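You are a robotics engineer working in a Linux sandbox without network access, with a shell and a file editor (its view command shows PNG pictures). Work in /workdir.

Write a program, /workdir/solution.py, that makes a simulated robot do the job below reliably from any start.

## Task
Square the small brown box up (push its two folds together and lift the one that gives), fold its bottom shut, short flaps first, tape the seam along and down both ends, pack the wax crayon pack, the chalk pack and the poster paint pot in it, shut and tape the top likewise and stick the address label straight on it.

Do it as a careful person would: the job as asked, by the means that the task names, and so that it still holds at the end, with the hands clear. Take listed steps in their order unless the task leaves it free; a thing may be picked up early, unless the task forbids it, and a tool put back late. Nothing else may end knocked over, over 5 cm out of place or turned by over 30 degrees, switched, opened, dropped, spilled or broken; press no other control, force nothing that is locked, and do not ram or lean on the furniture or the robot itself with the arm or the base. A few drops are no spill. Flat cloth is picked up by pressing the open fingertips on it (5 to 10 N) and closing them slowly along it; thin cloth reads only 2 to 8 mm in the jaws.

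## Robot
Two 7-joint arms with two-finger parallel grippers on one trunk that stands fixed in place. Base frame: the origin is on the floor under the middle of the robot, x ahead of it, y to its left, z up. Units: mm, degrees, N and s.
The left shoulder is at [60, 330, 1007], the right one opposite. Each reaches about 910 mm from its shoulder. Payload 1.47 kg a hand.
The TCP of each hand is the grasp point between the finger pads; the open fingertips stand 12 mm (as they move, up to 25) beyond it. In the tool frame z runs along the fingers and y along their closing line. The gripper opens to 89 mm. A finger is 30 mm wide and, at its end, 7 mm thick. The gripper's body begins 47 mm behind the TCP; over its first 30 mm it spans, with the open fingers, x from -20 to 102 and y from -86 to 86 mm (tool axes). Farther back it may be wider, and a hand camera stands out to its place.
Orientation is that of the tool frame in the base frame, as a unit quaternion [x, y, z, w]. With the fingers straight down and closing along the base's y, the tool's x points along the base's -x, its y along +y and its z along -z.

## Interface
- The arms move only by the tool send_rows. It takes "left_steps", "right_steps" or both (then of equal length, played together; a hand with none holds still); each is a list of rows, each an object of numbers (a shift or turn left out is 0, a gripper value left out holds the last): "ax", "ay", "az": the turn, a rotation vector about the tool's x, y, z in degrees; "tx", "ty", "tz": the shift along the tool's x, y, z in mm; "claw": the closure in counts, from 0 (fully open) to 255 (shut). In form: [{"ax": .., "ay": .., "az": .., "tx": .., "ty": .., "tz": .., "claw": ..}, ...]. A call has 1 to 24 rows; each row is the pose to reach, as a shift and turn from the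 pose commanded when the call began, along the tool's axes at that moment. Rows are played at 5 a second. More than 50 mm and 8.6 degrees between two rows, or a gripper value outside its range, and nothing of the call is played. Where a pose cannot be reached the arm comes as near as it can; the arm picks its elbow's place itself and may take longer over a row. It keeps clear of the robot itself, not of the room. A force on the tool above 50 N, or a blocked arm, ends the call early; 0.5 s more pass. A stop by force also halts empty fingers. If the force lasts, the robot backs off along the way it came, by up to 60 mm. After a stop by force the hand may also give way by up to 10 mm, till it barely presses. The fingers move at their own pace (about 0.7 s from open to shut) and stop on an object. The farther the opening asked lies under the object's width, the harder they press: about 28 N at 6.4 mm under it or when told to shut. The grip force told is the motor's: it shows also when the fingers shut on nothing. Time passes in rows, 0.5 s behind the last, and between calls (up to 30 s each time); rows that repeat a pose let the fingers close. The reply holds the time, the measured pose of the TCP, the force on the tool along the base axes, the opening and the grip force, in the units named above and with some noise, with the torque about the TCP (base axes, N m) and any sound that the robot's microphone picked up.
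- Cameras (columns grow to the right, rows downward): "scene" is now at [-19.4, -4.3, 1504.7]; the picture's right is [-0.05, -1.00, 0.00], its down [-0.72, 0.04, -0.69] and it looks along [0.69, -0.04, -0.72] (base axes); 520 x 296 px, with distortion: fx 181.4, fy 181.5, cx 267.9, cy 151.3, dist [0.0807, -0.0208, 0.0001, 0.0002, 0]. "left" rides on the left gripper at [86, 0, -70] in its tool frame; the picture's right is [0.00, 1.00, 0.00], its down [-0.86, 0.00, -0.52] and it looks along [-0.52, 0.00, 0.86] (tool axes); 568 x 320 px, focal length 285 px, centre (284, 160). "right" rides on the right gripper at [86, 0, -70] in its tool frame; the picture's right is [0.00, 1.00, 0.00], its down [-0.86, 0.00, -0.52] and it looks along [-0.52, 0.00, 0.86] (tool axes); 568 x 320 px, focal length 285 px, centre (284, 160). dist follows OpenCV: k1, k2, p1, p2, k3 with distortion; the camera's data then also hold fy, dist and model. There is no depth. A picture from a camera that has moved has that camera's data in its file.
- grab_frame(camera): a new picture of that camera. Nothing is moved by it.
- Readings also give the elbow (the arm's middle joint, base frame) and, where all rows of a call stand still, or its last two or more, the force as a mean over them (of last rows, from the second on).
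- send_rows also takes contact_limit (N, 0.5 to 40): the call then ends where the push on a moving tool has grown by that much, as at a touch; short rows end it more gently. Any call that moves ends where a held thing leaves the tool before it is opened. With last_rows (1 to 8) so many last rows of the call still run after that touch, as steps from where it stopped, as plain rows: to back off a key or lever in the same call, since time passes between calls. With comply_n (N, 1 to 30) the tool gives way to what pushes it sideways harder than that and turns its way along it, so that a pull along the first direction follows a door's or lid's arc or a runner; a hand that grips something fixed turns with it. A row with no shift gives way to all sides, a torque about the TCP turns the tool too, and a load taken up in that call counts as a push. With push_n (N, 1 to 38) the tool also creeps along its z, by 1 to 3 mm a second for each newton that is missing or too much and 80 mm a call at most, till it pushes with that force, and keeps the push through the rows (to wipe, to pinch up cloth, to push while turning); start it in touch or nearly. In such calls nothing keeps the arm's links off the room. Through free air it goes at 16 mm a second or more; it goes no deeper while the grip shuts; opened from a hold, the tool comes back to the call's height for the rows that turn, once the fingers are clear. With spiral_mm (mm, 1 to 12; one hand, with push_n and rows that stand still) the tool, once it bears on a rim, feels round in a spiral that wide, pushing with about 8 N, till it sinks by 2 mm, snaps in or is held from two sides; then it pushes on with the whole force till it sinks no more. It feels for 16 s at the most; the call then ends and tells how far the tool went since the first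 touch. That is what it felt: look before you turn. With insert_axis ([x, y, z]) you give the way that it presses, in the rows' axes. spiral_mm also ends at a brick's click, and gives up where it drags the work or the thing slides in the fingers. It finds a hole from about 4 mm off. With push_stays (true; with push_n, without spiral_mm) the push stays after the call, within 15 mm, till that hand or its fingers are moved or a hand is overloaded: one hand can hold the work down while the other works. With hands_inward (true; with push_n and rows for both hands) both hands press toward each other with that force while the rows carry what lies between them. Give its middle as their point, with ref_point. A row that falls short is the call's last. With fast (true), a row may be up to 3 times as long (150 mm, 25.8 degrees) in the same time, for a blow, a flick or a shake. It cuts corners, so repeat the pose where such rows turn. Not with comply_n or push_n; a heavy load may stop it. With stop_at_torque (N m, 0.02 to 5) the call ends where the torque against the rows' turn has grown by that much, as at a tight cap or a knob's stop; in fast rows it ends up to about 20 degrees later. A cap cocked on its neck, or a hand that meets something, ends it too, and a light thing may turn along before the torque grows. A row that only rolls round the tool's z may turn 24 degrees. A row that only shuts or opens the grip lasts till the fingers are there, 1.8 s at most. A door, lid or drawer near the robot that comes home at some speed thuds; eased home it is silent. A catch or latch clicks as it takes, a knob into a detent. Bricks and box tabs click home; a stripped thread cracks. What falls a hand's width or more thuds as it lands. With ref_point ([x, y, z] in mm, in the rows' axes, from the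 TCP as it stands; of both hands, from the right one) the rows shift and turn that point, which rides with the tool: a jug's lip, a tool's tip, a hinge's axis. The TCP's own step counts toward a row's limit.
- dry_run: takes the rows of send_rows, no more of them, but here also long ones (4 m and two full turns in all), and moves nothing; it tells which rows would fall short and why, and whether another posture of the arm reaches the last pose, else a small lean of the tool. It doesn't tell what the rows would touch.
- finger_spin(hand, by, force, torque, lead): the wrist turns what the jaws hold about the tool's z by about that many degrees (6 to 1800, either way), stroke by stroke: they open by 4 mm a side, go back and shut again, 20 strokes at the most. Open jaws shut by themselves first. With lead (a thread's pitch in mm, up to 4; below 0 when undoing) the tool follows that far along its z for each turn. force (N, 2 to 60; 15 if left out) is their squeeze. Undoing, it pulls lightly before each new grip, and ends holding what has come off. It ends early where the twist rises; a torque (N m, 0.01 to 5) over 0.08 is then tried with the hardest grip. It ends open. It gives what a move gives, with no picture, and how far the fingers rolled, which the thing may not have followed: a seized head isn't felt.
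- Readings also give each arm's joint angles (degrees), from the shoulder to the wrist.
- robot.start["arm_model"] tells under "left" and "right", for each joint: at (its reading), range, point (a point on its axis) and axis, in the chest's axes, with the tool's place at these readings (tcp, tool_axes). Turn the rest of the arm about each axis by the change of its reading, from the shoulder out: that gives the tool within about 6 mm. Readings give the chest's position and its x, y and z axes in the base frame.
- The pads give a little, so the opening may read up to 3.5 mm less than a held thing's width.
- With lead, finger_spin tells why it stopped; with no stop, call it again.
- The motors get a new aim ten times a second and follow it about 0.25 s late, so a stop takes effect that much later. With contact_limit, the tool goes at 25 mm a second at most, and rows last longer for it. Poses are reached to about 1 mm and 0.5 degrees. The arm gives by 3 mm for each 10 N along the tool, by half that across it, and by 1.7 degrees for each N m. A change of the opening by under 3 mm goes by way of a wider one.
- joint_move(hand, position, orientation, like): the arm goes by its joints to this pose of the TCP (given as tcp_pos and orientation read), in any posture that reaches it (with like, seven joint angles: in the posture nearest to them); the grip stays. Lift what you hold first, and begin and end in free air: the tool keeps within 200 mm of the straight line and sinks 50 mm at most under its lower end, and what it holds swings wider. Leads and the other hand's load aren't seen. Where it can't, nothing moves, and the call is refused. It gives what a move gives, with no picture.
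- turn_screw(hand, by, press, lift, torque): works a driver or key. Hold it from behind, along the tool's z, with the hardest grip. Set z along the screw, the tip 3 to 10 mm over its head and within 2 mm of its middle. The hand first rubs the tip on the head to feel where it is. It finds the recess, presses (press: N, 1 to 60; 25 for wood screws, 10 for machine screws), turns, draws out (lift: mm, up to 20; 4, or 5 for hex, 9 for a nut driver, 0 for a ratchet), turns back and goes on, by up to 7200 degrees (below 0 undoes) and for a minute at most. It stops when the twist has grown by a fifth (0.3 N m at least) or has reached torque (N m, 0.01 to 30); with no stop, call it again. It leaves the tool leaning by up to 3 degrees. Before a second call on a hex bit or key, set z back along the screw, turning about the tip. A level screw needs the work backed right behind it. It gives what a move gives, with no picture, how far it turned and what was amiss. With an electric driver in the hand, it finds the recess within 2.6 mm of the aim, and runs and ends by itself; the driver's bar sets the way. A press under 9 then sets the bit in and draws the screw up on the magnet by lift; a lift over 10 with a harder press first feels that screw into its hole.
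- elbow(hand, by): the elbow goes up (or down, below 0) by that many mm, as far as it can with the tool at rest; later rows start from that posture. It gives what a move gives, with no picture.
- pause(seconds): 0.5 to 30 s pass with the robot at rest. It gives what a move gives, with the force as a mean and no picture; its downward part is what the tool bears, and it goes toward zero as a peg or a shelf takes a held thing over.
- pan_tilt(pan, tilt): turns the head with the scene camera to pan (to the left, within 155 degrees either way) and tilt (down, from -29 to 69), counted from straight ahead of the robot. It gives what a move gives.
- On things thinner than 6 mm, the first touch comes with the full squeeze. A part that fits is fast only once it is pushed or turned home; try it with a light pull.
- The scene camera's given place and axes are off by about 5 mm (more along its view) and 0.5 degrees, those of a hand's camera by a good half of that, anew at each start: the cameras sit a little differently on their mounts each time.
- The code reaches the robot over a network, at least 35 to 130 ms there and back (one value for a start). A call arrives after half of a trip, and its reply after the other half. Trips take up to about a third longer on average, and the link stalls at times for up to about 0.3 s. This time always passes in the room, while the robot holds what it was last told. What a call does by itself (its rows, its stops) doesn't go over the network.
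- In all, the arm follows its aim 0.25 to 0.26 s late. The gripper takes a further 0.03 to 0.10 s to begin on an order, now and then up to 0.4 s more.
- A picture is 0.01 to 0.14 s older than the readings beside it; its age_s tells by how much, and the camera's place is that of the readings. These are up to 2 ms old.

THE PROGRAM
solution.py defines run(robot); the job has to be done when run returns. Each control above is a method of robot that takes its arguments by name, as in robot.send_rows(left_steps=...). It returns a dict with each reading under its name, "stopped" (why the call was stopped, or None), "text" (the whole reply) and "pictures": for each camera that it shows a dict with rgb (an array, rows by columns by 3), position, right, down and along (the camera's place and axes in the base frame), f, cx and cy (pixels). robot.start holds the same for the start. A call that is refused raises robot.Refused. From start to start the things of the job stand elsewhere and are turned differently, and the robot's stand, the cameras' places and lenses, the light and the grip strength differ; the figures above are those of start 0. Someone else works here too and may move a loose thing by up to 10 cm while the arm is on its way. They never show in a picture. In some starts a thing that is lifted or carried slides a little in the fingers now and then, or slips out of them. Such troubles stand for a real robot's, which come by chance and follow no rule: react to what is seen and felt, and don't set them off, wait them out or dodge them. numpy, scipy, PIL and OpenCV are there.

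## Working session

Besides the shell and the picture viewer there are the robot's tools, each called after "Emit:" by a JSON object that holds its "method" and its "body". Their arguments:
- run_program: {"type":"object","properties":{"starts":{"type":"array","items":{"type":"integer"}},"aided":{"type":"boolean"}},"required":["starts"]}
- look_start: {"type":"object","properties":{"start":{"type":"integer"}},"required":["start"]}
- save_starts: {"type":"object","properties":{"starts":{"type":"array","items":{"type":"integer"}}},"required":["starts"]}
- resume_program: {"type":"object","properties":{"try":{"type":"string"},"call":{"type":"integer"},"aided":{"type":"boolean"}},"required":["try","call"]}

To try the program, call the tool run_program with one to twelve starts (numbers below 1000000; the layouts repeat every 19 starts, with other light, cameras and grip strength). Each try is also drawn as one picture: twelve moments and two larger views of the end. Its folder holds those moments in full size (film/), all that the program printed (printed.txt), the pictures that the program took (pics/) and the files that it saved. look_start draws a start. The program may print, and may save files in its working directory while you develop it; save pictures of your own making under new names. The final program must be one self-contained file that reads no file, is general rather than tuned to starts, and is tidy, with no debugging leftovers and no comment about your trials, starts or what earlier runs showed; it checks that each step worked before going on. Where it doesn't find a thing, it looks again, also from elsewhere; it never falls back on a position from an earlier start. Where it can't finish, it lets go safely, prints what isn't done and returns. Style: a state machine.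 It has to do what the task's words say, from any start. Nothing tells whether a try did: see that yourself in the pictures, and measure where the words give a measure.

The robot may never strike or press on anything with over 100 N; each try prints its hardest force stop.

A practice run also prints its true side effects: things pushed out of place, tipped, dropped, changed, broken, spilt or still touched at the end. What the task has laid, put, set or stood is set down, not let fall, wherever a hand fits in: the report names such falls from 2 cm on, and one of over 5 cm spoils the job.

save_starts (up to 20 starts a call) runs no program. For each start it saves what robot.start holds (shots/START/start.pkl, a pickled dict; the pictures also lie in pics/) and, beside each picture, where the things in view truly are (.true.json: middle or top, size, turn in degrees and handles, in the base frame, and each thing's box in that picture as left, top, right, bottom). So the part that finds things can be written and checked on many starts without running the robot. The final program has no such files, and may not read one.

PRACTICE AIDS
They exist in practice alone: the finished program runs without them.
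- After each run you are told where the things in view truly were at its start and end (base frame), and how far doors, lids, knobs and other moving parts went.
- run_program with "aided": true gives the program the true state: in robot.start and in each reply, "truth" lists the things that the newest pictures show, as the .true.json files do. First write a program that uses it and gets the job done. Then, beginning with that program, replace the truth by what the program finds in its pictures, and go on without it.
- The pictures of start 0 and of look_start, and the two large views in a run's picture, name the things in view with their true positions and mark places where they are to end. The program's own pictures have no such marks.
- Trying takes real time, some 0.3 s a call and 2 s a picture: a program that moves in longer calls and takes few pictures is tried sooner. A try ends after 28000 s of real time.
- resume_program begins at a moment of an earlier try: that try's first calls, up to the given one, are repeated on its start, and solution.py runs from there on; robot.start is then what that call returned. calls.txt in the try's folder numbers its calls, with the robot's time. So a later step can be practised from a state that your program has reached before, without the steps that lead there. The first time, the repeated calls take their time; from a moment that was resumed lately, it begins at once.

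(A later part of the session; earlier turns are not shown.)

View /tmp/m091a.png

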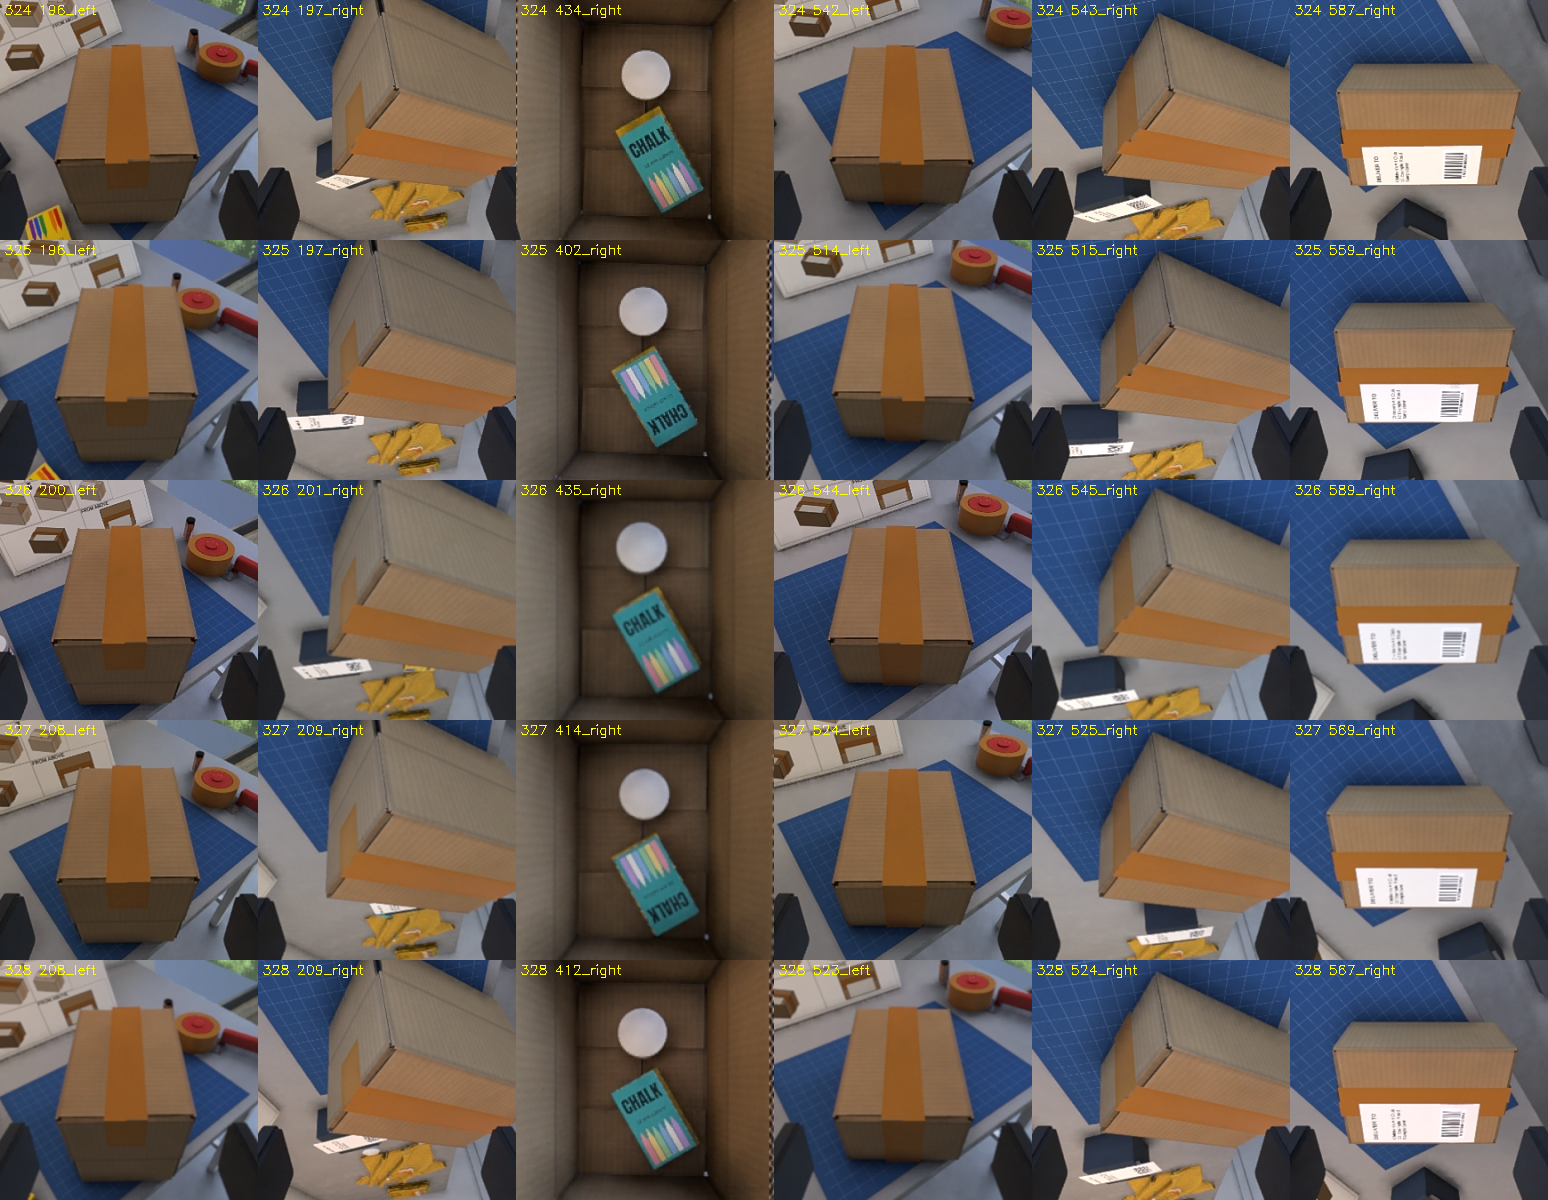

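View /tmp/m091b.png

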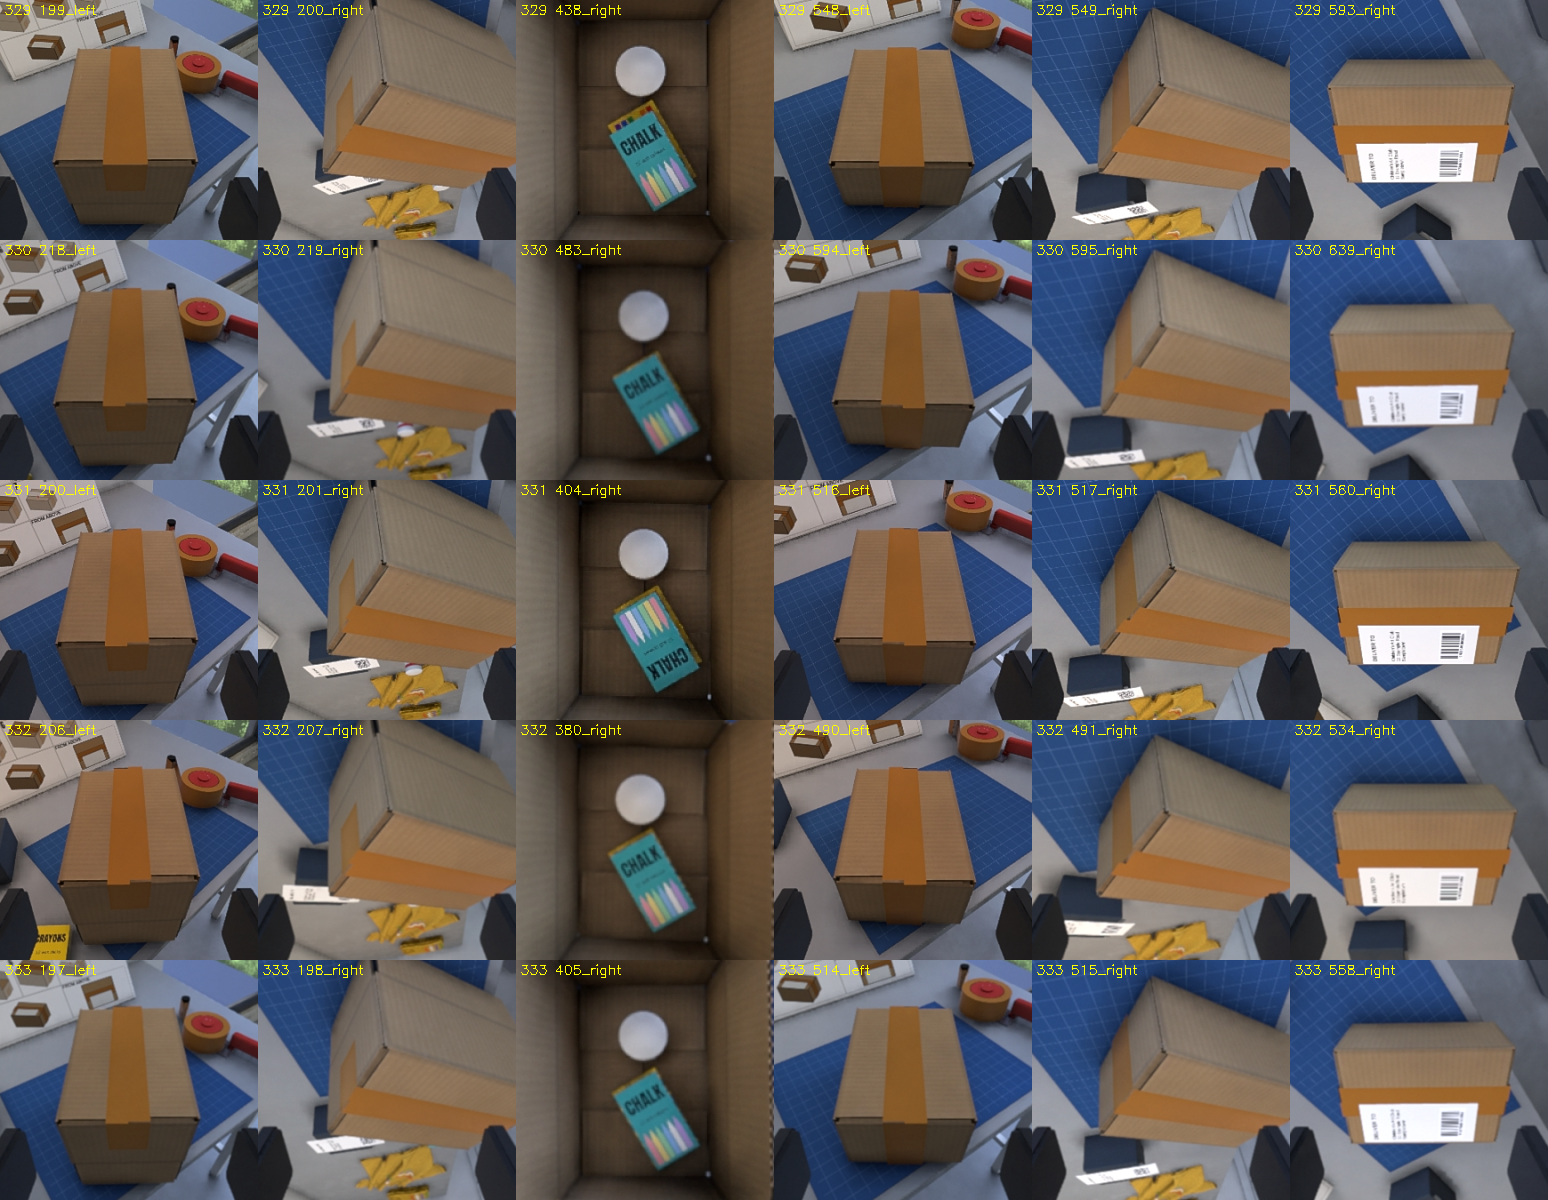

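View /workdir/runs/091_start330/film.png

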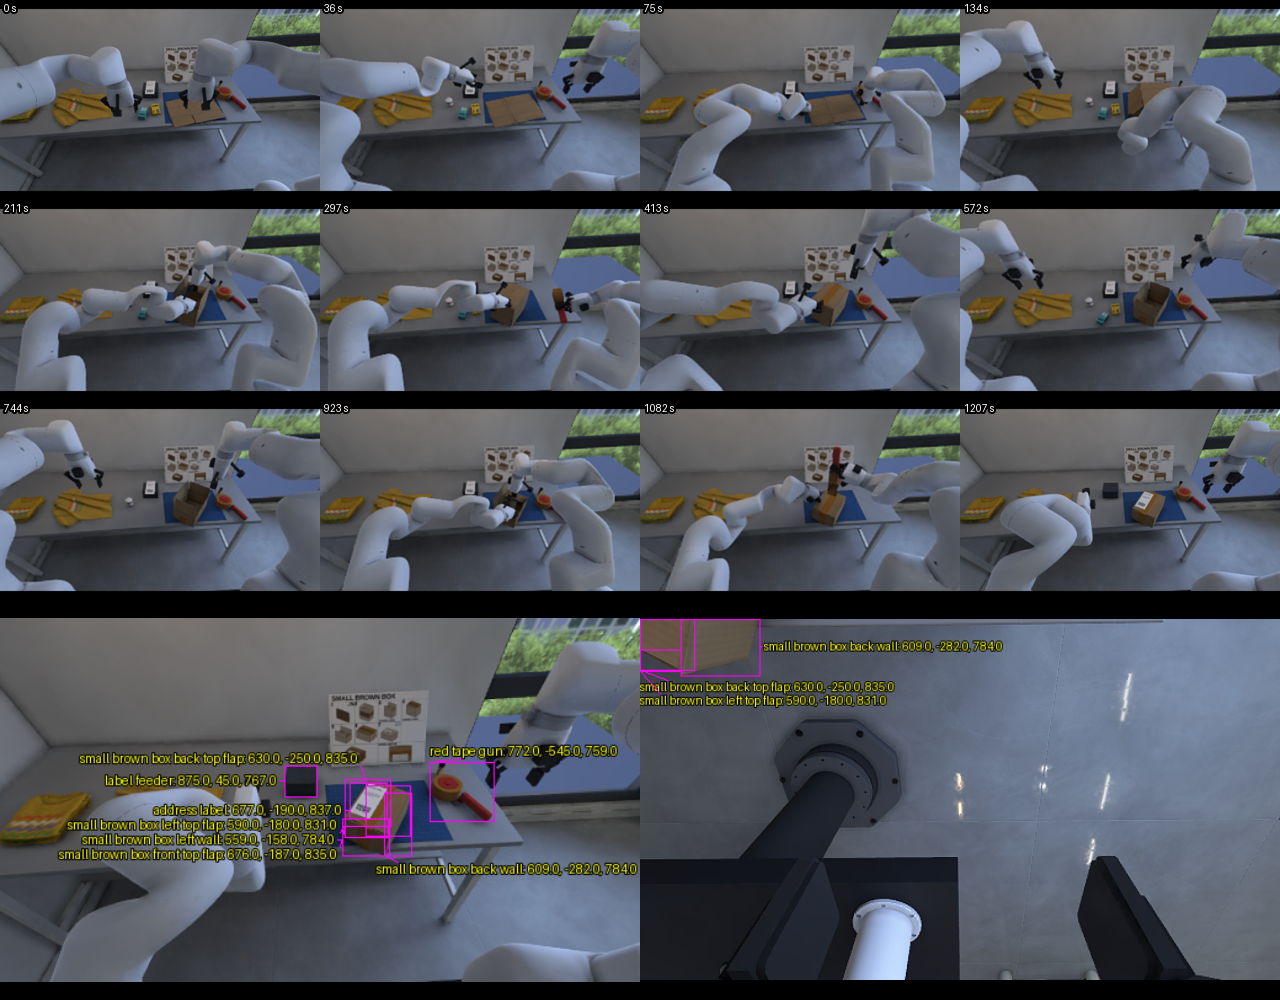

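```bash
cd /workdir && sed -n 1,470p solution.py
```

```text
"""Square up, tape, fill, shut and label a small cardboard box with two arms.

The job is a state machine (class Job). Arms moves the hands, Eyes finds the things in the
pictures of the two hand cameras. Units: mm, degrees and N, in the robot's base frame.
"""
import contextlib
import functools
import itertools
import re
from collections import Counter
from dataclasses import dataclass, field, replace
from typing import NamedTuple

import cv2
import numpy as np
from scipy.optimize import least_squares
from scipy.spatial.transform import Rotation

HANDS = ("left", "right")
X, Y, Z = np.eye(3)


class Trouble(Exception):
    """A step did not work out."""


class Refusal(Trouble):
    """The robot refused a call."""


def need(condition, complaint):
    if not condition:
        raise Trouble(complaint)


# ---------------------------------------------------------------- geometry

def sin(angle):
    return np.sin(np.radians(angle))


def cos(angle):
    return np.cos(np.radians(angle))


def wrap(angle, period=360.0):
    return (angle + period / 2) % period - period / 2


def norm(vector):
    return float(np.linalg.norm(vector))


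def unit(vector):
    return np.asarray(vector, float) / norm(vector)


def heading(angle):
    return np.array([cos(angle), sin(angle), 0.0])


def bearing(vector):
    return float(np.degrees(np.arctan2(vector[1], vector[0])))


def at_height(point, z):
    return np.array([point[0], point[1], z], float)


def turn(axis, angle):
    return Rotation.from_rotvec(unit(axis) * np.radians(angle)).as_matrix()


def frame(z, x):
    """Tool axes: fingers along z, the camera's side as near to x as can be."""
    z = unit(z)
    x = unit(x - z * (x @ z))
    return np.column_stack([x, np.cross(z, x), z])


def upright(angle, tilt=0.0):
    """Fingers down, the camera toward the heading, the fingers tilted that way too."""
    return frame(-Z, heading(angle)) @ turn(Y, tilt)


class Pose(NamedTuple):
    p: np.ndarray
    R: np.ndarray

    def shifted(self, shift):
        return Pose(self.p + shift, self.R)

    def backed(self, distance):
        return self.shifted(-distance * self.R[:, 2])

    def at_height(self, z):
        return Pose(at_height(self.p, z), self.R)

    def turn_to(self, other):
        return Rotation.from_matrix(self.R.T @ other.R).as_rotvec(degrees=True)

    def toward(self, other, share):
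        part = Rotation.from_rotvec(share * self.turn_to(other), degrees=True).as_matrix()
        return Pose(self.p + share * (other.p - self.p), self.R @ part)


# ---------------------------------------------------------------- the robot's shape

FULL_OPENING = 89.0
SHOULDERS = {"left": np.array([60.0, 330.0, 1007.0]), "right": np.array([60.0, -330.0, 1007.0])}
EASY_SPAN = 622.0
CAMERA_PLACE = np.array([86.0, 0.0, -70.0])
CAMERA_AXES = np.column_stack([Y, unit([-0.856, 0, -0.517]), unit([-0.517, 0, 0.856])])


def span(hand, pose):
    """The shortest distance from shoulder to wrist centre with which the arm gets to the pose."""
    offset = pose.backed(247).p - SHOULDERS[hand]
    along = offset @ pose.R[:, 2]
    return float(np.hypot(np.sqrt(offset @ offset - along ** 2) - 76, along))


def twist(hand, pose):
    """How far the hand in this pose is turned from facing away from its shoulder."""
    return wrap(bearing(pose.R[:, 1]) + 90 - bearing(pose.p - SHOULDERS[hand]))


def finger_length(opening):
    """How far the fingertips stand beyond the TCP."""
    return float(np.sqrt(57 ** 2 - (opening / 2 - 7) ** 2) - 30.6)


def hand_blocks(opening):
    """The hand as blocks in its tool frame, each given by two opposite corners."""
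    tip, half = finger_length(opening), opening / 2
    knuckle = np.interp(opening, [0, 53, FULL_OPENING], [52, 75, 88])
    finger = np.array([[(-15, half, tip - 44), (15, half + 6.5, tip)],
                       [(-10, half + 6.5, tip - 46), (10, half + 13, tip - 10)],
                       [(-14, half + 8, tip - 62), (14, (half + 18 + knuckle) / 2, tip - 46)],
                       [(-14, 10, tip - 88), (14, knuckle, tip - 62)]])
    rest = np.array([[(-22, -52, -100), (32, 52, -47)], [(-55, -20, -120), (-22, 20, -82)],
                     [(75, -22, -98), (112, 22, -66)], [(-44, -48, -300), (44, 48, -100)]])
    return np.concatenate([finger, finger * [1, -1, 1], rest])


@functools.cache
def hand_points(opening):
    """Points all over the hand, in its tool frame."""
    points = []
    for low, high in hand_blocks(opening):
        counts = np.minimum(np.abs(high - low) // 14 + 2, 7).astype(int)
        points += itertools.product(*map(np.linspace, low, high, counts))
    return np.array(points)


def fingertips_at(point, R, opening=0.0):
    """The pose with the middle between the fingertips at the point."""
    return Pose(np.asarray(point, float), R).backed(finger_length(opening))


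def touching(point, R, direction):
    """The pose in which the shut fingertips, pushing along the direction, meet a face at the point."""
    x, y, z = np.abs(R.T @ direction)
    lead = max(15 * x + 6.5 * y, 10 * x + 13 * y - 10 * z)
    return fingertips_at(point - lead * direction, R)


def looking(eye, target, angle):
    """The pose in which the hand's camera, on the hand's side toward the heading, faces a target."""
    along = unit(np.subtract(target, eye))
    right = heading(angle - 90)
    right = unit(right - along * (right @ along))
    R = np.column_stack([right, np.cross(along, right), along]) @ CAMERA_AXES.T
    return Pose(eye - R @ CAMERA_PLACE, R)


def reachable(hand, poses, spare=0.0):
    """The first of the poses that the arm reaches with ease."""
    pose = next((pose for pose in poses if span(hand, pose) < EASY_SPAN - spare), None)
    need(pose, f"the {hand} hand cannot reach far enough")
    return pose


def within_reach(hand, pose, spare=0.0):
    """The pose, drawn toward the shoulder as far as the arm needs."""
    inward = unit(at_height(SHOULDERS[hand] - pose.p, 0))
    return reachable(hand, (pose.shifted(step * inward) for step in range(0, 900, 5)), spare)


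def view_from_above(hand, target, height, angle):
    """A view of the target from that far above it, as nearly straight down as the arm can."""
    inward = unit(at_height(SHOULDERS[hand] - target, 0))
    return reachable(hand, (looking(target + height * Z + step * inward, target, angle) for step in range(0, 900, 15)))


# ---------------------------------------------------------------- the things
# Each kind tells its shape, as convex solids with a tint, how far it may differ from a good
# guess (SPREAD, for each argument of varied) and which turns to try on a poor one (TURNS).

TABLE = 730.0                           # height of the table top
CARD = 3.5                              # thickness of the cardboard
FLAP = 76.0                             # from a flap's crease to its edge
HALF_LENGTH, HALF_WIDTH = 111.75, 76.75  # from the box's middle to the middles of its walls
TUBE = 253.0                            # from flap edge to flap edge
SHUT_HEIGHT = 105.0                     # of the box with both sides shut
ROLLER = 12.0                           # radius of the tape gun's roller
TAPE_WIDTH = 48.0
WORKING_TILT = -15                      # of the fingers on the gun's handle; aslant they bear more torque
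FLOOR = 8.0                             # thickness of the shut bottom
CRAYONS, CHALK, POT = "wax crayon pack", "chalk pack", "poster paint pot"
LABEL, FEEDER, MAT, ROLL = "address label", "label feeder", "mat", "tape roll"
SIZES = {CRAYONS: (95, 55, 22), CHALK: (86, 48, 36), POT: (48, 48, 56),
         LABEL: (167, 72.5, 0), FEEDER: (118, 120, 75), MAT: (320, 420, 2), ROLL: (108, 108, 60)}
TIPPED_SIZES = {CRAYONS: (95, 22, 55), CHALK: (86, 36, 48), POT: (56, 48, 48)}
POT_RINGS = ((46.5, -26), (48, -20), (49.5, 8), (51, 15), (48, 28))     # diameter, and height over its middle
TINTS = {CRAYONS: "yellow", CHALK: "teal", POT: "white", LABEL: "white", MAT: "blue"}


def rectangle(length, width):
    return np.array([[1, 1, 0], [-1, 1, 0], [-1, -1, 0], [1, -1, 0]]) * [length / 2, width / 2, 0]


def circle(diameter):
    angles = np.arange(0, 360, 15)
    return np.column_stack([cos(angles), sin(angles), 0 * angles]) * diameter / 2


def band(lower, upper):
    """The flat faces between two circles round the z axis, with their corners anticlockwise from outside."""
    return [np.array([lower[i - 2], lower[i], upper[i], upper[i - 2]]) for i in range(0, len(lower), 2)]


def swept(points, *shifts):
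    """The corners of the solid that the points fill when moved by all mixes of the shifts."""
    for shift in shifts:
        points = np.vstack([points, points + shift])
    return points


def card(middle, half_edge, way):
    """The corners of a piece of cardboard that runs some way from the middle of one edge."""
    through = CARD * unit(np.cross(half_edge, way))
    return swept(middle - half_edge - through / 2, 2 * half_edge, through, way)


@dataclass
class Thing:
    """A block on the table: the middle of its foot, the heading of its length, its size."""
    name: str
    foot: np.ndarray
    angle: float
    size: tuple

    SPREAD = (30, 30, 20)

    @property
    def TURNS(self):
        return (0,) if self.round or self.name == MAT else range(-84, 276 if self.lying else 96, 12)

    def varied(self, x, y, angle):
        return replace(self, foot=self.foot + [x, y, 0], angle=self.angle + angle)

    def shape(self):
        length, width, height = self.size
        if self.lying:
            bottom, lower, upper, lid, top = (circle(diameter) + z * Z for diameter, z in POT_RINGS)
            faces = [*band(bottom, lower), *band(upper, lid), bottom[::-1]]
            parts = [("white", np.vstack([lower, lid, top]))] + [("paint", face) for face in faces]
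            return [(tint, self.middle + part @ self.axes.T) for tint, part in parts]
        solid = swept(circle(width) + height * Z, -12 * Z) if self.round else swept(rectangle(length, width), height * Z)
        return [(TINTS[self.name], self.foot + solid @ self.axes.T)]

    @property
    def round(self):
        return self.size[0] == self.size[1]

    @property
    def lying(self):
        """Whether this is the pot on its side; its lid is then toward the heading."""
        return self.name == POT and not self.round

    @property
    def axes(self):
        return turn(Z, self.angle) @ turn(Y, 90 * self.lying)

    @property
    def middle(self):
        return self.foot + self.size[2] / 2 * Z

    @property
    def top(self):
        return self.foot + self.size[2] * Z

    def points(self):
        """Points all round its lower and upper rims."""
        corners = rectangle(1, 1)
        rim = circle(1) if self.round else np.vstack(np.linspace(corners, np.roll(corners, 1, axis=0), 12, endpoint=False))
        return self.foot + swept(rim, Z) * self.size @ turn(Z, self.angle).T

    def distance(self, points):
        half = np.array(self.size) / 2
        outside = np.abs((points - self.middle) @ turn(Z, self.angle)) - half
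        if self.round:
            outside[:, :2] = [[0, -np.inf]] + (np.hypot(*(outside + half)[:, :2].T) - half[0])[:, None]
        gaps = np.linalg.norm(np.maximum(outside, 0), axis=1) + np.minimum(outside.max(axis=1), 0)
        return float(gaps.min())


@dataclass
class Tube:
    """The box on its side: its left fold, the heading of its folds, and how far it is opened."""
    fold: np.ndarray
    angle: float
    opened: float = 2.0

    name = "box"
    SPREAD = property(lambda self: (30, 30, 20, 15)[:3 + (self.opened > 10)])
    TURNS = range(-45, 46, 5)

    def varied(self, x, y, angle, opened=0.0):
        fold = self.middle + [x, y, 0] + 187 * heading(self.angle + angle + 90)
        return Tube(fold, self.angle + angle, self.opened + opened)

    def shape(self):
        away, wall = heading(self.angle), 150 * (cos(self.opened) * self.right + sin(self.opened) * Z)
        return [("brown", swept(self.fold - length / 2 * away + inset * self.right,
                                length * away, (224 - 2 * inset) * self.right, wall, 2 * CARD * Z))
                for length, inset in ((TUBE - 2 * FLAP, 0), (TUBE, 4))]

    @property
    def right(self):
        return heading(self.angle - 90)

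    @property
    def middle(self):
        return self.fold + 187 * self.right


@dataclass
class Box:
    """The standing box. Its seam runs along `along`, from the far end to the near end.

    The upper flaps are "far" and "near" (short), "left" and "right" (long); 90 degrees is shut.
    """
    foot: np.ndarray
    angle: float
    bottom_up: bool
    shear: float = 0.0
    flaps: dict = field(default_factory=lambda: dict.fromkeys(("far", "near", "left", "right"), 0.0))

    name = "box"
    TURNS = range(-30, 31, 6)

    @property
    def SPREAD(self):
        return (30, 30, 10, 8 if self.shear else 2, *(20 if folded < 60 else 1 for folded in self.flaps.values()))

    def varied(self, x, y, angle, shear=0.0, *folds):
        flaps = {**self.flaps, **{flap: self.flaps[flap] + fold for flap, fold in zip(self.flaps, folds)}}
        return Box(self.foot + [x, y, 0], self.angle + angle, self.bottom_up, self.shear + shear, flaps)

    def shape(self):
        walls, lower_flaps, upper_flaps = [], [], []
        for flap, folded in self.flaps.items():
            crease, inward = self.crease(flap)
            if flap in ("far", "near"):
                half, inward = HALF_WIDTH - CARD / 2, turn(Z, self.shear) @ inward
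            else:
                half = HALF_LENGTH - CARD / 2
                crease = crease - (inward @ self.across) * HALF_WIDTH * sin(self.shear) * self.along
            edge, top = np.cross(Z, inward), self.point()[2]
            walls.append(card(at_height(crease, top - 2), half * edge, (4 - SHUT_HEIGHT) * Z))
            lower_flaps.append(card(at_height(crease, self.foot[2] + top - 2 - crease[2]), (half - 3) * edge, FLAP * Z))
            upper_flaps.append(card(crease, (half - 3) * edge, FLAP * (inward * sin(folded) + Z * cos(folded))))
        return [("brown", solid) for solid in [np.vstack(walls), *[np.vstack(lower_flaps)] * self.bottom_up, *upper_flaps]]

    @property
    def middle(self):
        return self.foot

    @property
    def along(self):
        return heading(self.angle + 90)

    @property
    def across(self):
        return heading(self.angle)

    @property
    def height(self):
        return SHUT_HEIGHT + (74 if self.bottom_up else 0)

    def folded(self, short, long):
        return replace(self, flaps={"far": short, "near": short, "left": long, "right": long})

    def point(self, along=0.0, across=0.0, up=0.0):
        """A point given from the middle of the shut upper face."""
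        return self.foot + along * self.along + across * self.across + (self.height + up) * Z

    def crease(self, flap, offset=0.0):
        """A point on the flap's crease, and the level direction in which the flap shuts."""
        if flap in ("far", "near"):
            side = 1 if flap == "near" else -1
            shift = offset * heading(self.angle + self.shear)
            return self.point(side * HALF_LENGTH, 0, -6) + shift, -side * self.along
        side = 1 if flap == "left" else -1
        return self.point(offset, side * HALF_WIDTH * cos(self.shear), -2), -side * self.across

    def on_flap(self, flap, folded, radius, offset=0.0):
        """A point on the flap's outer face, and the directions out along the flap and into it."""
        crease, inward = self.crease(flap, offset)
        out = inward * sin(folded) + Z * cos(folded)
        into = inward * cos(folded) - Z * sin(folded)
        return crease + radius * out - CARD / 2 * into, out, into

    def leaning(self, along, across, camera):
        """Fingers down, the wrist leaning by these angles, the camera toward a direction."""
        lean = np.tan(np.radians([along, across]))
        return frame(-Z - lean[0] * self.along - lean[1] * self.across, camera)

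    def blocks(self):
        return [Thing("walls", self.foot, self.angle + 90, (232, 162, self.height)),
                Thing("flaps", self.point(), self.angle + 90, (240, 190, FLAP))]


@dataclass
class Gun:
    """The tape gun on its side: its roller's middle and the heading from handle to roller."""
    roller: np.ndarray
    angle: float

    name = "tape gun"
    SPREAD = (30, 30, 20)
    TURNS = range(-48, 49, 8)

    def varied(self, x, y, angle):
        roller = self.middle + [x, y, 0] + turn(Z, self.angle + angle) @ [140, -40, 0]
        return Gun(roller, self.angle + angle)

    def shape(self):
        handle, hub = self.point(-229.5, 33, -10) + rectangle(132, 20.5) @ turn(Z, self.angle).T, self.point(-106.7, 60, 27)
        return [("red", swept(handle, 25 * Z)), ("orange", swept(hub + circle(107), -54 * Z)), ("hub", hub + circle(75))]

    @property
    def middle(self):
        return self.point(-140, 40)

    def point(self, ahead, aside, up=0.0):
        return self.roller + turn(Z, self.angle) @ [ahead, aside, up]

    @staticmethod
    def grasp(tilt):
        """The hand's pose on the handle, in the gun's own frame."""
        return Pose(np.array([-178 + min(tilt, 0) / 2, 33, 1 + min(abs(tilt), 16) / 4.5]), upright(0, tilt))

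    def hand(self, grasp, up=0.0, roll=0.0):
        """The pose of the hand that holds the gun lifted from here and rolled about its length."""
        R = turn(Z, self.angle) @ turn(X, roll)
        return Pose(self.point(0, 0, up + 29 * (cos(roll) - 1) + ROLLER * sin(roll)) + R @ grasp.p, R @ grasp.R)

    def tilt_needed(self):
        tilts = (WORKING_TILT, 0, 10, 20, 30)
        return next((tilt for tilt in tilts if span("right", self.hand(self.grasp(tilt)).backed(45)) < EASY_SPAN + 4), 40)

    def blocks(self):
        return [Thing(ROLL, self.point(-106.7, 60, -29), self.angle, SIZES[ROLL]),
                Thing("gun", self.point(-135, 20, -29), self.angle, (310, 70, 50))]


# ---------------------------------------------------------------- moving
```

```bash
cd /workdir && sed -n 470,970p solution.py
```

```text
# ---------------------------------------------------------------- moving

def floats(values):
    return [float(value) for value in values]


class Arms:
    """Moves the hands through poses of the base frame and keeps the newest readings."""

    ROWS = 24

    def __init__(self, robot):
        self.robot = robot
        self.readings = dict(robot.start)
        self.aim = {hand: self.pose(hand) for hand in HANDS}
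        self.carrying = {}              # for a hand with a load, the opening that it took it with
        self.heard = []

    def call(self, control, **arguments):
        try:
            reply = getattr(self.robot, control)(**arguments)
        except self.robot.Refused as refusal:
            raise Refusal(f"{control} was refused: {refusal}") from refusal
        self.readings.update(reply)
        for sounds in re.findall(r"heard: (.*)", reply.get("text", "")):
            self.heard += re.findall(r"\w+", sounds)
        for hand, opening in list(self.carrying.items()):
            if self.opening(hand) < 0.4 * opening:
                del self.carrying[hand]
                self.aim[hand] = self.pose(hand)
                raise Trouble(f"the {hand} hand lost its load")
        return reply

    def pose(self, hand):
        R = Rotation.from_quat(self.readings[hand + "_orientation"]).as_matrix()
        return Pose(np.array(self.readings[hand + "_tcp_pos"], float), R)

    def force(self, hand):
        return np.array(self.readings[hand + "_contact_force"], float)

    def opening(self, hand):
        return float(self.readings[hand + "_gripper_width"])

    def picture(self, hand):
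        return self.call("grab_frame", camera=hand)["pictures"][hand]

    def rest(self, seconds=0.5):
        self.call("pause", seconds=seconds)

    def move(self, left=None, right=None, openings=None, step=40.0, swing=7.5, gently=False,
             touch=None, loaded=False, push=None):
        """Go straight through the poses (one or a list for each hand); True if a touch ended it.

        openings gives a hand one opening, or one for each of its poses. A loaded move goes on
        from the pose last aimed at, and so keeps the push that the hand has. push is a force
        that the one moving hand keeps up on its way.
        """
        goals = {hand: [poses] if isinstance(poses, Pose) else list(poses)
                 for hand, poses in zip(HANDS, (left, right)) if poses is not None}
        if not loaded:
            self.aim.update({hand: self.pose(hand) for hand in goals})
        stages = []
        for i in range(max(map(len, goals.values()))):
            stage = {}
            for hand, poses in goals.items():
                wanted = np.atleast_1d((openings or {}).get(hand, np.nan))
                stage[hand] = poses[min(i, len(poses) - 1)], wanted[min(i, len(wanted) - 1)]
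            stages.append(stage)
        options = {"contact_limit": touch} if touch else {}
        rows, hitches = self.rows_through(stages, step, swing, gently), 0
        while rows:
            if push is not None:
                options = self.pushing(*goals, push)
            reply = self.send(rows[:self.ROWS], **options)
            why = reply["stopped"] or ""
            if not why and "out of reach" not in reply["text"]:
                self.aim.update({hand: pose for hand, (pose, _) in rows[:self.ROWS][-1].items()})
                rows = rows[self.ROWS:]
                continue
            self.aim.update({hand: self.pose(hand) for hand in goals})
            if "as much as" in why:
                return True
            self.excuse(why, reply["text"], hitches)
            hitches += 1
            done = int(re.search(r"row (\d+)", why or reply["text"]).group(1))
            rows = self.rows_through(rows[min(done, len(rows) - 1):], step, swing, False)
        return False

    def pushing(self, hand, force):
        return {"push_n": norm(force), "insert_axis": floats(unit(force) @ self.aim[hand].R)}

    def excuse(self, why, text, hitches):
        """Let a move go on after a stop that did no harm."""
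        if not why:
            short = re.search(r"short by ([\d.]+) mm and ([\d.]+) degrees", text)
            need(short and float(short.group(1)) < 12 and float(short.group(2)) < 5 and hitches < 3,
                 "a pose was out of reach")
            return
        need("left the tool" in why and hitches < 3, why.split(";")[0])
        if self.carrying:
            self.rest()                 # if a load is really gone, the fingers now shut

    def rows_through(self, stages, step, swing, gently):
        """Cut the way through the stages into rows."""
        rows, start = [], dict(self.aim)
        for stage in stages:
            length = max(max(norm(pose.p - start[hand].p) / step, norm(start[hand].turn_to(pose)) / swing)
                         for hand, (pose, _) in stage.items())
            count = max(1, int(np.ceil(length * (np.pi / 2 if gently else 1))))
            for share in np.arange(1, count + 1) / count:
                share = (1 - cos(180 * share)) / 2 if gently else share
                rows.append({hand: (start[hand].toward(pose, share), opening)
                             for hand, (pose, opening) in stage.items()})
            start = {hand: pose for hand, (pose, _) in stage.items()}
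        return rows

    def send(self, rows, control="send_rows", **options):
        for hand in rows[0]:
            aim, steps = self.aim[hand], []
            for pose, opening in (row[hand] for row in rows):
                values = [*(aim.R.T @ (pose.p - aim.p)), *aim.turn_to(pose)]
                steps.append(dict(zip(("tx", "ty", "tz", "ax", "ay", "az"), floats(values))))
                if not np.isnan(opening):
                    steps[-1]["claw"] = float(np.clip(255 * (1 - opening / FULL_OPENING), 0, 255))
            options[hand + "_steps"] = steps
        return self.call(control, **options)

    def can_go(self, hand, poses):
        """Whether the arm, from its present posture, would get through these poses."""
        rows = self.rows_through([{hand: (pose, np.nan)} for pose in poses], 200, 45, False)
        return "short by" not in self.send(rows[:self.ROWS], "dry_run")["text"]

    def go(self, hand, poses, opening=np.nan, **options):
        """Move one hand."""
        return self.move(**{hand: poses}, openings={hand: opening}, **options)

    def shift(self, hand, shift, **options):
        return self.go(hand, self.pose(hand).shifted(shift), **options)

    def grip(self, hand, opening):
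        """Set the fingers (0 squeezes) and tell the opening they came to."""
        self.carrying.pop(hand, None)
        self.go(hand, self.aim[hand], opening, loaded=True)
        return self.opening(hand)

    def take(self, hand, name, width):
        """Shut the fingers on a thing of this width, and from then on watch that they keep it."""
        opening = self.grip(hand, 0)
        need(max(1.5, width - 6.5) < opening < width + 3.5, f"the fingers missed the {name}")
        self.carrying[hand] = opening

    def press(self, hand, force, rows=8):
        """Push down with this force, and go on pushing till the hand is moved."""
        for _ in range(4):
            reply = self.send([{hand: (self.aim[hand], np.nan)}] * rows, push_stays=True, **self.pushing(hand, -force * Z))
            self.aim[hand] = self.pose(hand)
            if not reply["stopped"] and self.force(hand)[2] > 0.7 * force:
                return
        raise Trouble(f"the {hand} hand found nothing to press on")

    def lower_elbow(self, hand, height):
        self.call("elbow", hand=hand, by=float(height - self.readings[hand + "_elbow"][2]))
        need(self.readings[hand + "_elbow"][2] < height + 25, f"the {hand} elbow did not come down")

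    def swing(self, hand, pose, joints):
        """Go by the joints to a pose in free air, in the posture nearest to these joint angles.

        Where the arm finds no way there in one go, it changes its posture in stages.
        """
        try:
            self.joint_move(hand, pose, joints)
        except Refusal:
            for stage in np.linspace(self.readings[hand + "_joint angles"], joints, 4)[:-1]:
                with contextlib.suppress(Refusal):
                    self.joint_move(hand, pose, stage)
            self.joint_move(hand, pose, joints)

    def joint_move(self, hand, pose, joints):
        reply = self.call("joint_move", hand=hand, position=floats(pose.p), like=floats(joints),
                          orientation=floats(Rotation.from_matrix(pose.R).as_quat()))
        self.aim[hand] = self.pose(hand)
        need(not reply["stopped"] and norm(self.aim[hand].p - pose.p) < 15, f"the {hand} arm was held up")


# ---------------------------------------------------------------- seeing

def tinted(rgb, tint):
    """How much each pixel has of the tint; it drops by about 1 across a clear edge."""
    total = rgb.sum(axis=-1) + 12
    red, green, blue = np.moveaxis(rgb, -1, 0) / total
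    return {"brown": lambda: (red - blue) / 0.14,
            "orange": lambda: np.maximum(red - blue, 0) / 0.22,
            "blue": lambda: (blue - red) / 0.25,
            "yellow": lambda: np.maximum(green - blue, 0.06) / 0.25,
            "teal": lambda: np.maximum(green - red, 0) * (green > 0.76 * blue) / 0.12,
            "red": lambda: (red - green) / 0.25,
            "paint": lambda: (red - green) / 0.25,
            "hub": lambda: (red - green) / 0.15,
            "white": lambda: np.log(rgb.min(axis=-1) + 4) / 0.3}[tint]()


class Outline(NamedTuple):
    """Spots on a shape's outline in one view, each at a share of the way between two corners."""
    first: np.ndarray
    second: np.ndarray
    share: np.ndarray
    outward: np.ndarray
    tint: np.ndarray

    def points(self, shape):
        corners = np.vstack([solid for _, solid in shape])
        return corners[self.first] + self.share[:, None] * (corners[self.second] - corners[self.first])


class View:
    """A picture of a hand camera, with the hands blanked out."""

    def __init__(self, picture, mount, hands):
        self.position = np.array(picture["position"], float)
        self.axes = np.column_stack([picture[axis] for axis in ("right", "down", "along")])
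        self.focus, self.centre = picture["f"], np.array([picture["cx"], picture["cy"]]) - 0.5
        self.mount = mount              # how the camera sits off its stated place: shift and turn
        self.rgb = cv2.GaussianBlur(np.float32(picture["rgb"]), (0, 0), 0.8)
        self.tints = {}
        hidden = np.zeros(self.rgb.shape[:2], np.uint8)
        for pose, opening in hands:
            for low, high in hand_blocks(opening):
                corners = swept(low, *np.diag(high - low)) @ pose.R.T + pose.p
                if ((corners - self.position) @ self.axes[:, 2]).min() > 15:
                    cv2.fillConvexPoly(hidden, cv2.convexHull(np.int32(self.project(corners))), 1)
        self.rgb[cv2.dilate(hidden, np.ones((11, 11))) > 0] = np.nan

    def project(self, points):
        axes = self.axes @ Rotation.from_rotvec(self.mount[3:], degrees=True).as_matrix()
        local = (points - self.position) @ axes - self.mount[:3]
        return self.centre + self.focus * local[..., :2] / np.maximum(local[..., 2:], 5)

    def sample(self, tint, pixels):
        """The tint at these pixels; not a number where nothing is seen."""
        if tint not in self.tints:
            self.tints[tint] = np.float32(tinted(self.rgb, tint))
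        return cv2.remap(self.tints[tint], np.float32(pixels), None, cv2.INTER_LINEAR,
                         borderMode=cv2.BORDER_CONSTANT, borderValue=np.nan)

    def tint_at(self, tint, points):
        return self.sample(tint, self.project(np.array([points])))[0]

    def outline(self, shape, pitch):
        """Spots that many pixels apart, wherever no solid of the same tint or a later one is in the way.

        A face of paint shows only from its outer side.
        """
        pixels = [self.project(solid) for _, solid in shape]
        shown = [(i, tint) for i, (tint, _) in enumerate(shape)
                 if tint != "paint" or cv2.contourArea(np.float32(pixels[i]), oriented=True) < 0]
        hulls = [cv2.convexHull(np.float32(corners), returnPoints=False)[:, 0] for corners in pixels]
        rims = [corners[hull] for corners, hull in zip(pixels, hulls)]
        sides = [np.roll(rim, -1, axis=0) - rim for rim in rims]
        lengths = [np.linalg.norm(side, axis=1) + 1e-9 for side in sides]
        normals = [side[:, ::-1] * [1, -1] / length[:, None] for side, length in zip(sides, lengths)]
        spots, first_corners = [], np.cumsum([0, *map(len, pixels)])
        for i, tint in shown:
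            ends = np.cumsum(lengths[i])
            way = np.linspace(0, ends[-1], int(np.clip(ends[-1] / pitch, 4, 300)), endpoint=False) + 1e-6
            side = np.minimum(np.searchsorted(ends, way), len(ends) - 1)
            share = 1 - (ends[side] - way) / lengths[i][side]
            beside = rims[i][side] + share[:, None] * sides[i][side] + 1.5 * normals[i][side]
            free = np.ones(len(way), bool)
            for j, other in shown:
                if j > i or j < i and other == tint:
                    depth = ((beside[:, None] - rims[j]) * normals[j]).sum(axis=2).max(axis=1)
                    free &= depth > (0 if other == tint else 4)
            side, corners = side[free], first_corners[i] + hulls[i]
            spots.append((corners[side], np.roll(corners, -1)[side], share[free], normals[i][side], np.full(len(side), tint)))
        return Outline(*map(np.concatenate, zip(*spots)))

    def profiles(self, outline, pixels):
        """The tints at pixels given for each spot of the outline."""
        values = np.full(pixels.shape[:2], np.nan)
        for tint in set(outline.tint):
            values[outline.tint == tint] = self.sample(tint, pixels[outline.tint == tint])
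        return values

    def edges(self, shape, reach):
        """The outline, and for each spot: whether it is seen, and the edge's pixel and clarity."""
        outline = self.outline(shape, 5)
        pixels = self.project(outline.points(shape))
        offsets = np.arange(-reach - 2, reach + 2.1, 0.5)
        profiles = self.profiles(outline, pixels[:, None] + offsets[:, None] * outline.outward[:, None])
        drops = profiles[:, :-6] - profiles[:, 6:]
        peaks = (drops[:, 1:-1] >= drops[:, :-2]) & (drops[:, 1:-1] > drops[:, 2:])
        clarity, offsets = np.where(peaks, np.clip(drops[:, 1:-1], 0, 1), 0), offsets[4:-4]
        best = np.argmax(clarity * (1 - 0.3 * np.abs(offsets) / reach), axis=1)
        seen = ~np.isnan(drops[:, len(offsets) // 2 + 1])
        return outline, seen, pixels + offsets[best, None] * outline.outward, clarity[np.arange(len(best)), best] * seen


class Eyes:
    """Finds things by laying the outlines of their shapes on the edges in the pictures."""

    MOUNT_SPREAD = (3, 3, 4, 0.3, 0.3, 0.3)

    def __init__(self):
        self.mounts = np.zeros((2, 6))

    def view(self, arms, hand):
        picture = arms.picture(hand)
        return View(picture, self.mounts[HANDS.index(hand)], [(arms.pose(side), arms.opening(side)) for side in HANDS])

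    def fit(self, views, things, calibrate=False, reaches=(12, 8, 5, 3, 2)):
        """The things, moved to fit the views best; calibrating, the cameras' mounts are fitted too."""
        spreads = [thing.SPREAD for thing in things] + [2 * self.MOUNT_SPREAD] * calibrate
        spread, cuts = np.concatenate(spreads), np.cumsum([len(part) for part in spreads])

        def varied(values):
            parts = np.split(values * spread, cuts)
            if calibrate:
                self.mounts[:] = parts[len(things)].reshape(2, 6)
            return [thing.varied(*part) for thing, part in zip(things, parts)]

        def shape(values):
            return [solid for thing in varied(values) for solid in thing.shape()]

        def misfits(values):
            now = shape(values)
            return np.concatenate([
                ((view.project(outline.points(now)) - pixels) * outline.outward).sum(axis=1) * (clarity > 0.25) * clarity
                for view, (outline, _, pixels, clarity) in zip(views, found)] + [2 * values])

        values = np.zeros(len(spread))
        if calibrate:
            values[-12:] = self.mounts.ravel() / spread[-12:]
        for reach in reaches:
            found = [view.edges(shape(values), reach) for view in views]
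            values = least_squares(misfits, values, loss="cauchy", f_scale=reach / 3, max_nfev=6).x
        return varied(values)

    @staticmethod
    def support(views, thing):
        """Which share of the thing's outline lies on edges; what no view shows half of counts less."""
        reaches = [np.clip(round(2 * view.focus / norm(thing.middle - view.position)), 2, 5) for view in views]
        found = [view.edges(thing.shape(), reach)[1::2] for view, reach in zip(views, reaches)]
        shown = max(seen.mean() for seen, _ in found)
        return sum((clarity > 0.35).sum() for _, clarity in found) / max(1, sum(seen.sum() for seen, _ in found)) * min(1, shown / 0.5)

    @staticmethod
    def candidates(views, guess, extent, turns):
        """The likeliest places within the extent (x and y) around a guess, the best first."""
        tiles = [np.linspace(-half, half, 2 * int(np.ceil(half / 90)) + 1)[1::2] for half in extent]
        steps = [np.arange(-half / len(tile), half / len(tile) + 1, 6) for half, tile in zip(extent, tiles)]
        shifts = np.array(list(itertools.product(*steps, [0])))
        found = []
        for x, y, angle in itertools.product(*tiles, turns):
            shape, scores = guess.varied(x, y, angle).shape(), np.zeros(len(shifts))
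            for view in views:
                outline = view.outline(shape, 12)
                pixels = view.project(outline.points(shape)[:, None] + shifts)
                inside, outside = (view.profiles(outline, pixels + side * outline.outward[:, None]) for side in (-4, 4))
                scores += np.nansum(np.clip(inside - outside, -1, 1), axis=0) / max(1, len(pixels))
            found.append((scores.max(), *(shifts[scores.argmax(), :2] + [x, y]), angle))
        return [guess.varied(*place) for _, *place in sorted(found, reverse=True)]

    def best_fit(self, views, guess, extent):
        """The support and the fit of the thing, sought near the guess and then within the extent."""
        fits = []
        for within, turns in (((24, 24), (0,)), (extent, guess.TURNS)):
            for start in self.candidates(views, guess, within, turns)[:3]:
                fit = self.fit(views, [start])[0]
                fits.append((self.support(views, fit), fit))
            best = max(fits, key=lambda pair: pair[0])
            if best[0] > 0.78:
                break
        return best

    def find(self, views, guess, extent=(140, 140)):
        """The thing as the views show it, or None. A good may have been tipped over."""
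        support, fit = self.best_fit(views, guess, extent)
        if support < 0.9 and guess.name in TIPPED_SIZES:
            size, = {SIZES[guess.name], TIPPED_SIZES[guess.name]} - {guess.size}
            support, fit = max((support, fit), self.best_fit(views, replace(guess, size=size), extent), key=lambda pair: pair[0])
        if guess.name == POT and (fit.lying or support < 0.9):
            likely = support > 0.6 or norm(fit.middle - views[0].position) < 280
            if likely and (pot := self.lying_pot(views, fit)):
                return pot
        return fit if support > (0.58 if guess.name == "box" else 0.68) else None

    def lying_pot(self, views, guess):
        """The pot on its side near this guess, or None. Its bands of paint tell, as its ends may be in shade."""
        fit = guess if guess.lying else self.best_fit(views, replace(guess, size=TIPPED_SIZES[POT]), (40, 40))[1]
        flipped, = self.fit(views, [fit.varied(*-12 * heading(fit.angle)[:2], 180)])
        fit = max(fit, flipped, key=lambda pot: self.support(views, pot))
        return fit if self.support(views, fit) > 0.45 else None


# ---------------------------------------------------------------- getting at the goods

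class Plan(NamedTuple):
    """The state that moves a good, the hand and its pose on the good, and where it leaves it."""
    state: str
    good: Thing
    hand: str
    grasp: Pose
    spot: Thing

    def pose_at(self, spot):
        R = spot.axes @ self.good.axes.T
        return Pose(spot.middle + R @ (self.grasp.p - self.good.middle), R @ self.grasp.R)


@dataclass
class Surroundings:
    """What the hands have to keep off, and the x of the table's front edge."""
    obstacles: list
    front: float

    def gap(self, points):
        return min(thing.distance(points) for thing in self.obstacles)

    def room(self, pose, opening):
        return self.gap(hand_points(opening) @ pose.R.T + pose.p)

    def passable(self, hand, grasp, good, margin):
        """Whether the hand gets down to this grasp of the good, and up again with it."""
        if grasp.R[2, 2] > -cos(65) or max(span(hand, grasp), span(hand, grasp.backed(80))) > EASY_SPAN + 6:
            return False
        way = [grasp.backed(back) for back in (0, 11, 22, 33, 44, 66, 88)] + [grasp.backed(110).shifted(up * Z) for up in (0, 50, 100)]
        return all(self.room(pose, good.size[1] + 20) > margin and self.gap(good.points() + pose.p - grasp.p) > margin - 6
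                   for pose in way)

    def grasps(self, hand, good, margin, tilts=(0, 15, -15, 30, -30, 50)):
        """The poses in which the hand can take the good, the easiest first.

        The right hand holds a pack near one end, so that the camera fits into the box with it.
        """
        ahead = bearing(good.foot - SHOULDERS[hand])
        angles = sorted(good.angle + np.arange(0, 360, 20 if good.round else 180), key=lambda angle: abs(wrap(angle - ahead)))
        tilts, offsets = ((0,), (25,)) if hand == "right" else (tilts, (0, -25, 25))
        foot, lowest = (good.foot + 7 * heading(good.angle), 31) if good.lying else (good.foot, good.size[2] - 2)
        for tilt, offset, angle in itertools.product(tilts, (0,) if good.name == POT else offsets, angles):
            height = max(5 + 24 * cos(tilt) + 15 * abs(sin(tilt)), lowest, 33 * (hand == "right"))
            grasp = Pose(foot + offset * heading(angle) + height * Z, upright(angle, tilt))
            if abs(twist(hand, grasp)) < 125 and self.passable(hand, grasp, good, margin):
                yield grasp

    def righting_grasps(self, pot, margin):
        """The left hand's grasps of the lying pot from which a quarter turn stands it up."""
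        return (grasp for grasp in self.grasps("left", pot, margin, (-30, 60)) if grasp.R[:, 2] @ heading(pot.angle) < 0)

    def handy(self, good, margin):
        """Whether the right hand gets at the good there, and the left one can stand it up if need be."""
        return any(self.direct(good, margin)) and (not good.lying or any(self.righting_grasps(good, margin)))

    def direct(self, good, margin):
        """Plans in which the right hand takes the good from where it is."""
        return (Plan("fetch", good, "right", grasp, good) for grasp in self.grasps("right", good, margin))

    def relays(self, good, margin, righting=False):
        """Plans in which the left hand carries the good to where the right one gets at it.

        Righting, it stands the lying pot up on the way.
        """
        grasps = self.righting_grasps(good, margin) if righting else self.grasps("left", good, margin)
        plans = [Plan("fetch", good, "left", grasp, good) for grasp in itertools.islice(grasps, 6)]
        size = SIZES[POT] if righting else good.size
        spots = [Thing(good.name, np.array([self.front + x, y, TABLE]), angle, size) for x, y, angle in
                 itertools.product(range(58, 160, 25), range(-100, 181, 20), range(0, 360, 30)) if plans]
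        spots = [spot for spot in spots if span("right", Pose(spot.top + 80 * Z, upright(0))) < EASY_SPAN + 10]
        for spot in sorted(spots, key=lambda spot: 0.02 * spot.foot[1] - min(self.gap(spot.points()), 45)):
            plan = next((plan for plan in plans if abs(twist("left", plan.pose_at(spot))) < 100
                         and self.passable("left", plan.pose_at(spot), spot, max(margin, 12))), None)
            if plan and all(self.handy(spot.varied(*error, 0), margin + 4) for error in ((0, 0), (5, 5), (5, -5))):
                yield plan._replace(spot=spot)

    def drags(self, good):
        """Plans in which a fingertip on the good draws it to where it can be grasped."""
        def clear(hand, poses):
            return all(span(hand, pose) < EASY_SPAN and self.room(pose, 0) > 8 for pose in poses)

        corners = [] if good.name == POT else rectangle(good.size[0] / 2, good.size[1] / 2) @ good.axes.T
        plans = []
        for offset, hand, tilt, roll in itertools.product([0, *corners], HANDS, (0, 15, 30, 55), (0, 45, -45, 90, -90)):
            tip = touching(good.top + offset, upright(bearing(good.foot - SHOULDERS[hand]), tilt) @ turn(Z, roll), -Z)
            if clear(hand, (tip, tip.backed(40), tip.backed(80))):
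                plans.append(Plan("drag", good, hand, tip, good))
        gap = min(self.gap(good.points()) - 1, 10)
        for distance, angle in itertools.product(range(40, 201, 40), range(0, 360, 15)):
            way = [good.varied(*shift * heading(angle)) for shift in range(20, distance + 1, 20)]
            if way[-1].foot[0] > self.front + 50 and all(self.gap(spot.points()) > gap for spot in way):
                usable = (plan for plan in plans if clear(plan.hand, map(plan.pose_at, way)))
                if any(any(self.grasps(hand, way[-1], 15)) for hand in HANDS):
                    yield from (plan._replace(spot=way[-1]) for plan in usable)

    def plans(self, good, margin):
        """Some plans that keep the margin round the hand, the best first; with no margin, drags."""
        if margin:
            kinds = [self.relays(good, margin, righting=True)] * good.lying + [self.direct(good, margin), self.relays(good, margin)]
        else:
            kinds = [self.drags(good)]
        for plans in kinds:
            yield from itertools.islice(plans, 12)
```

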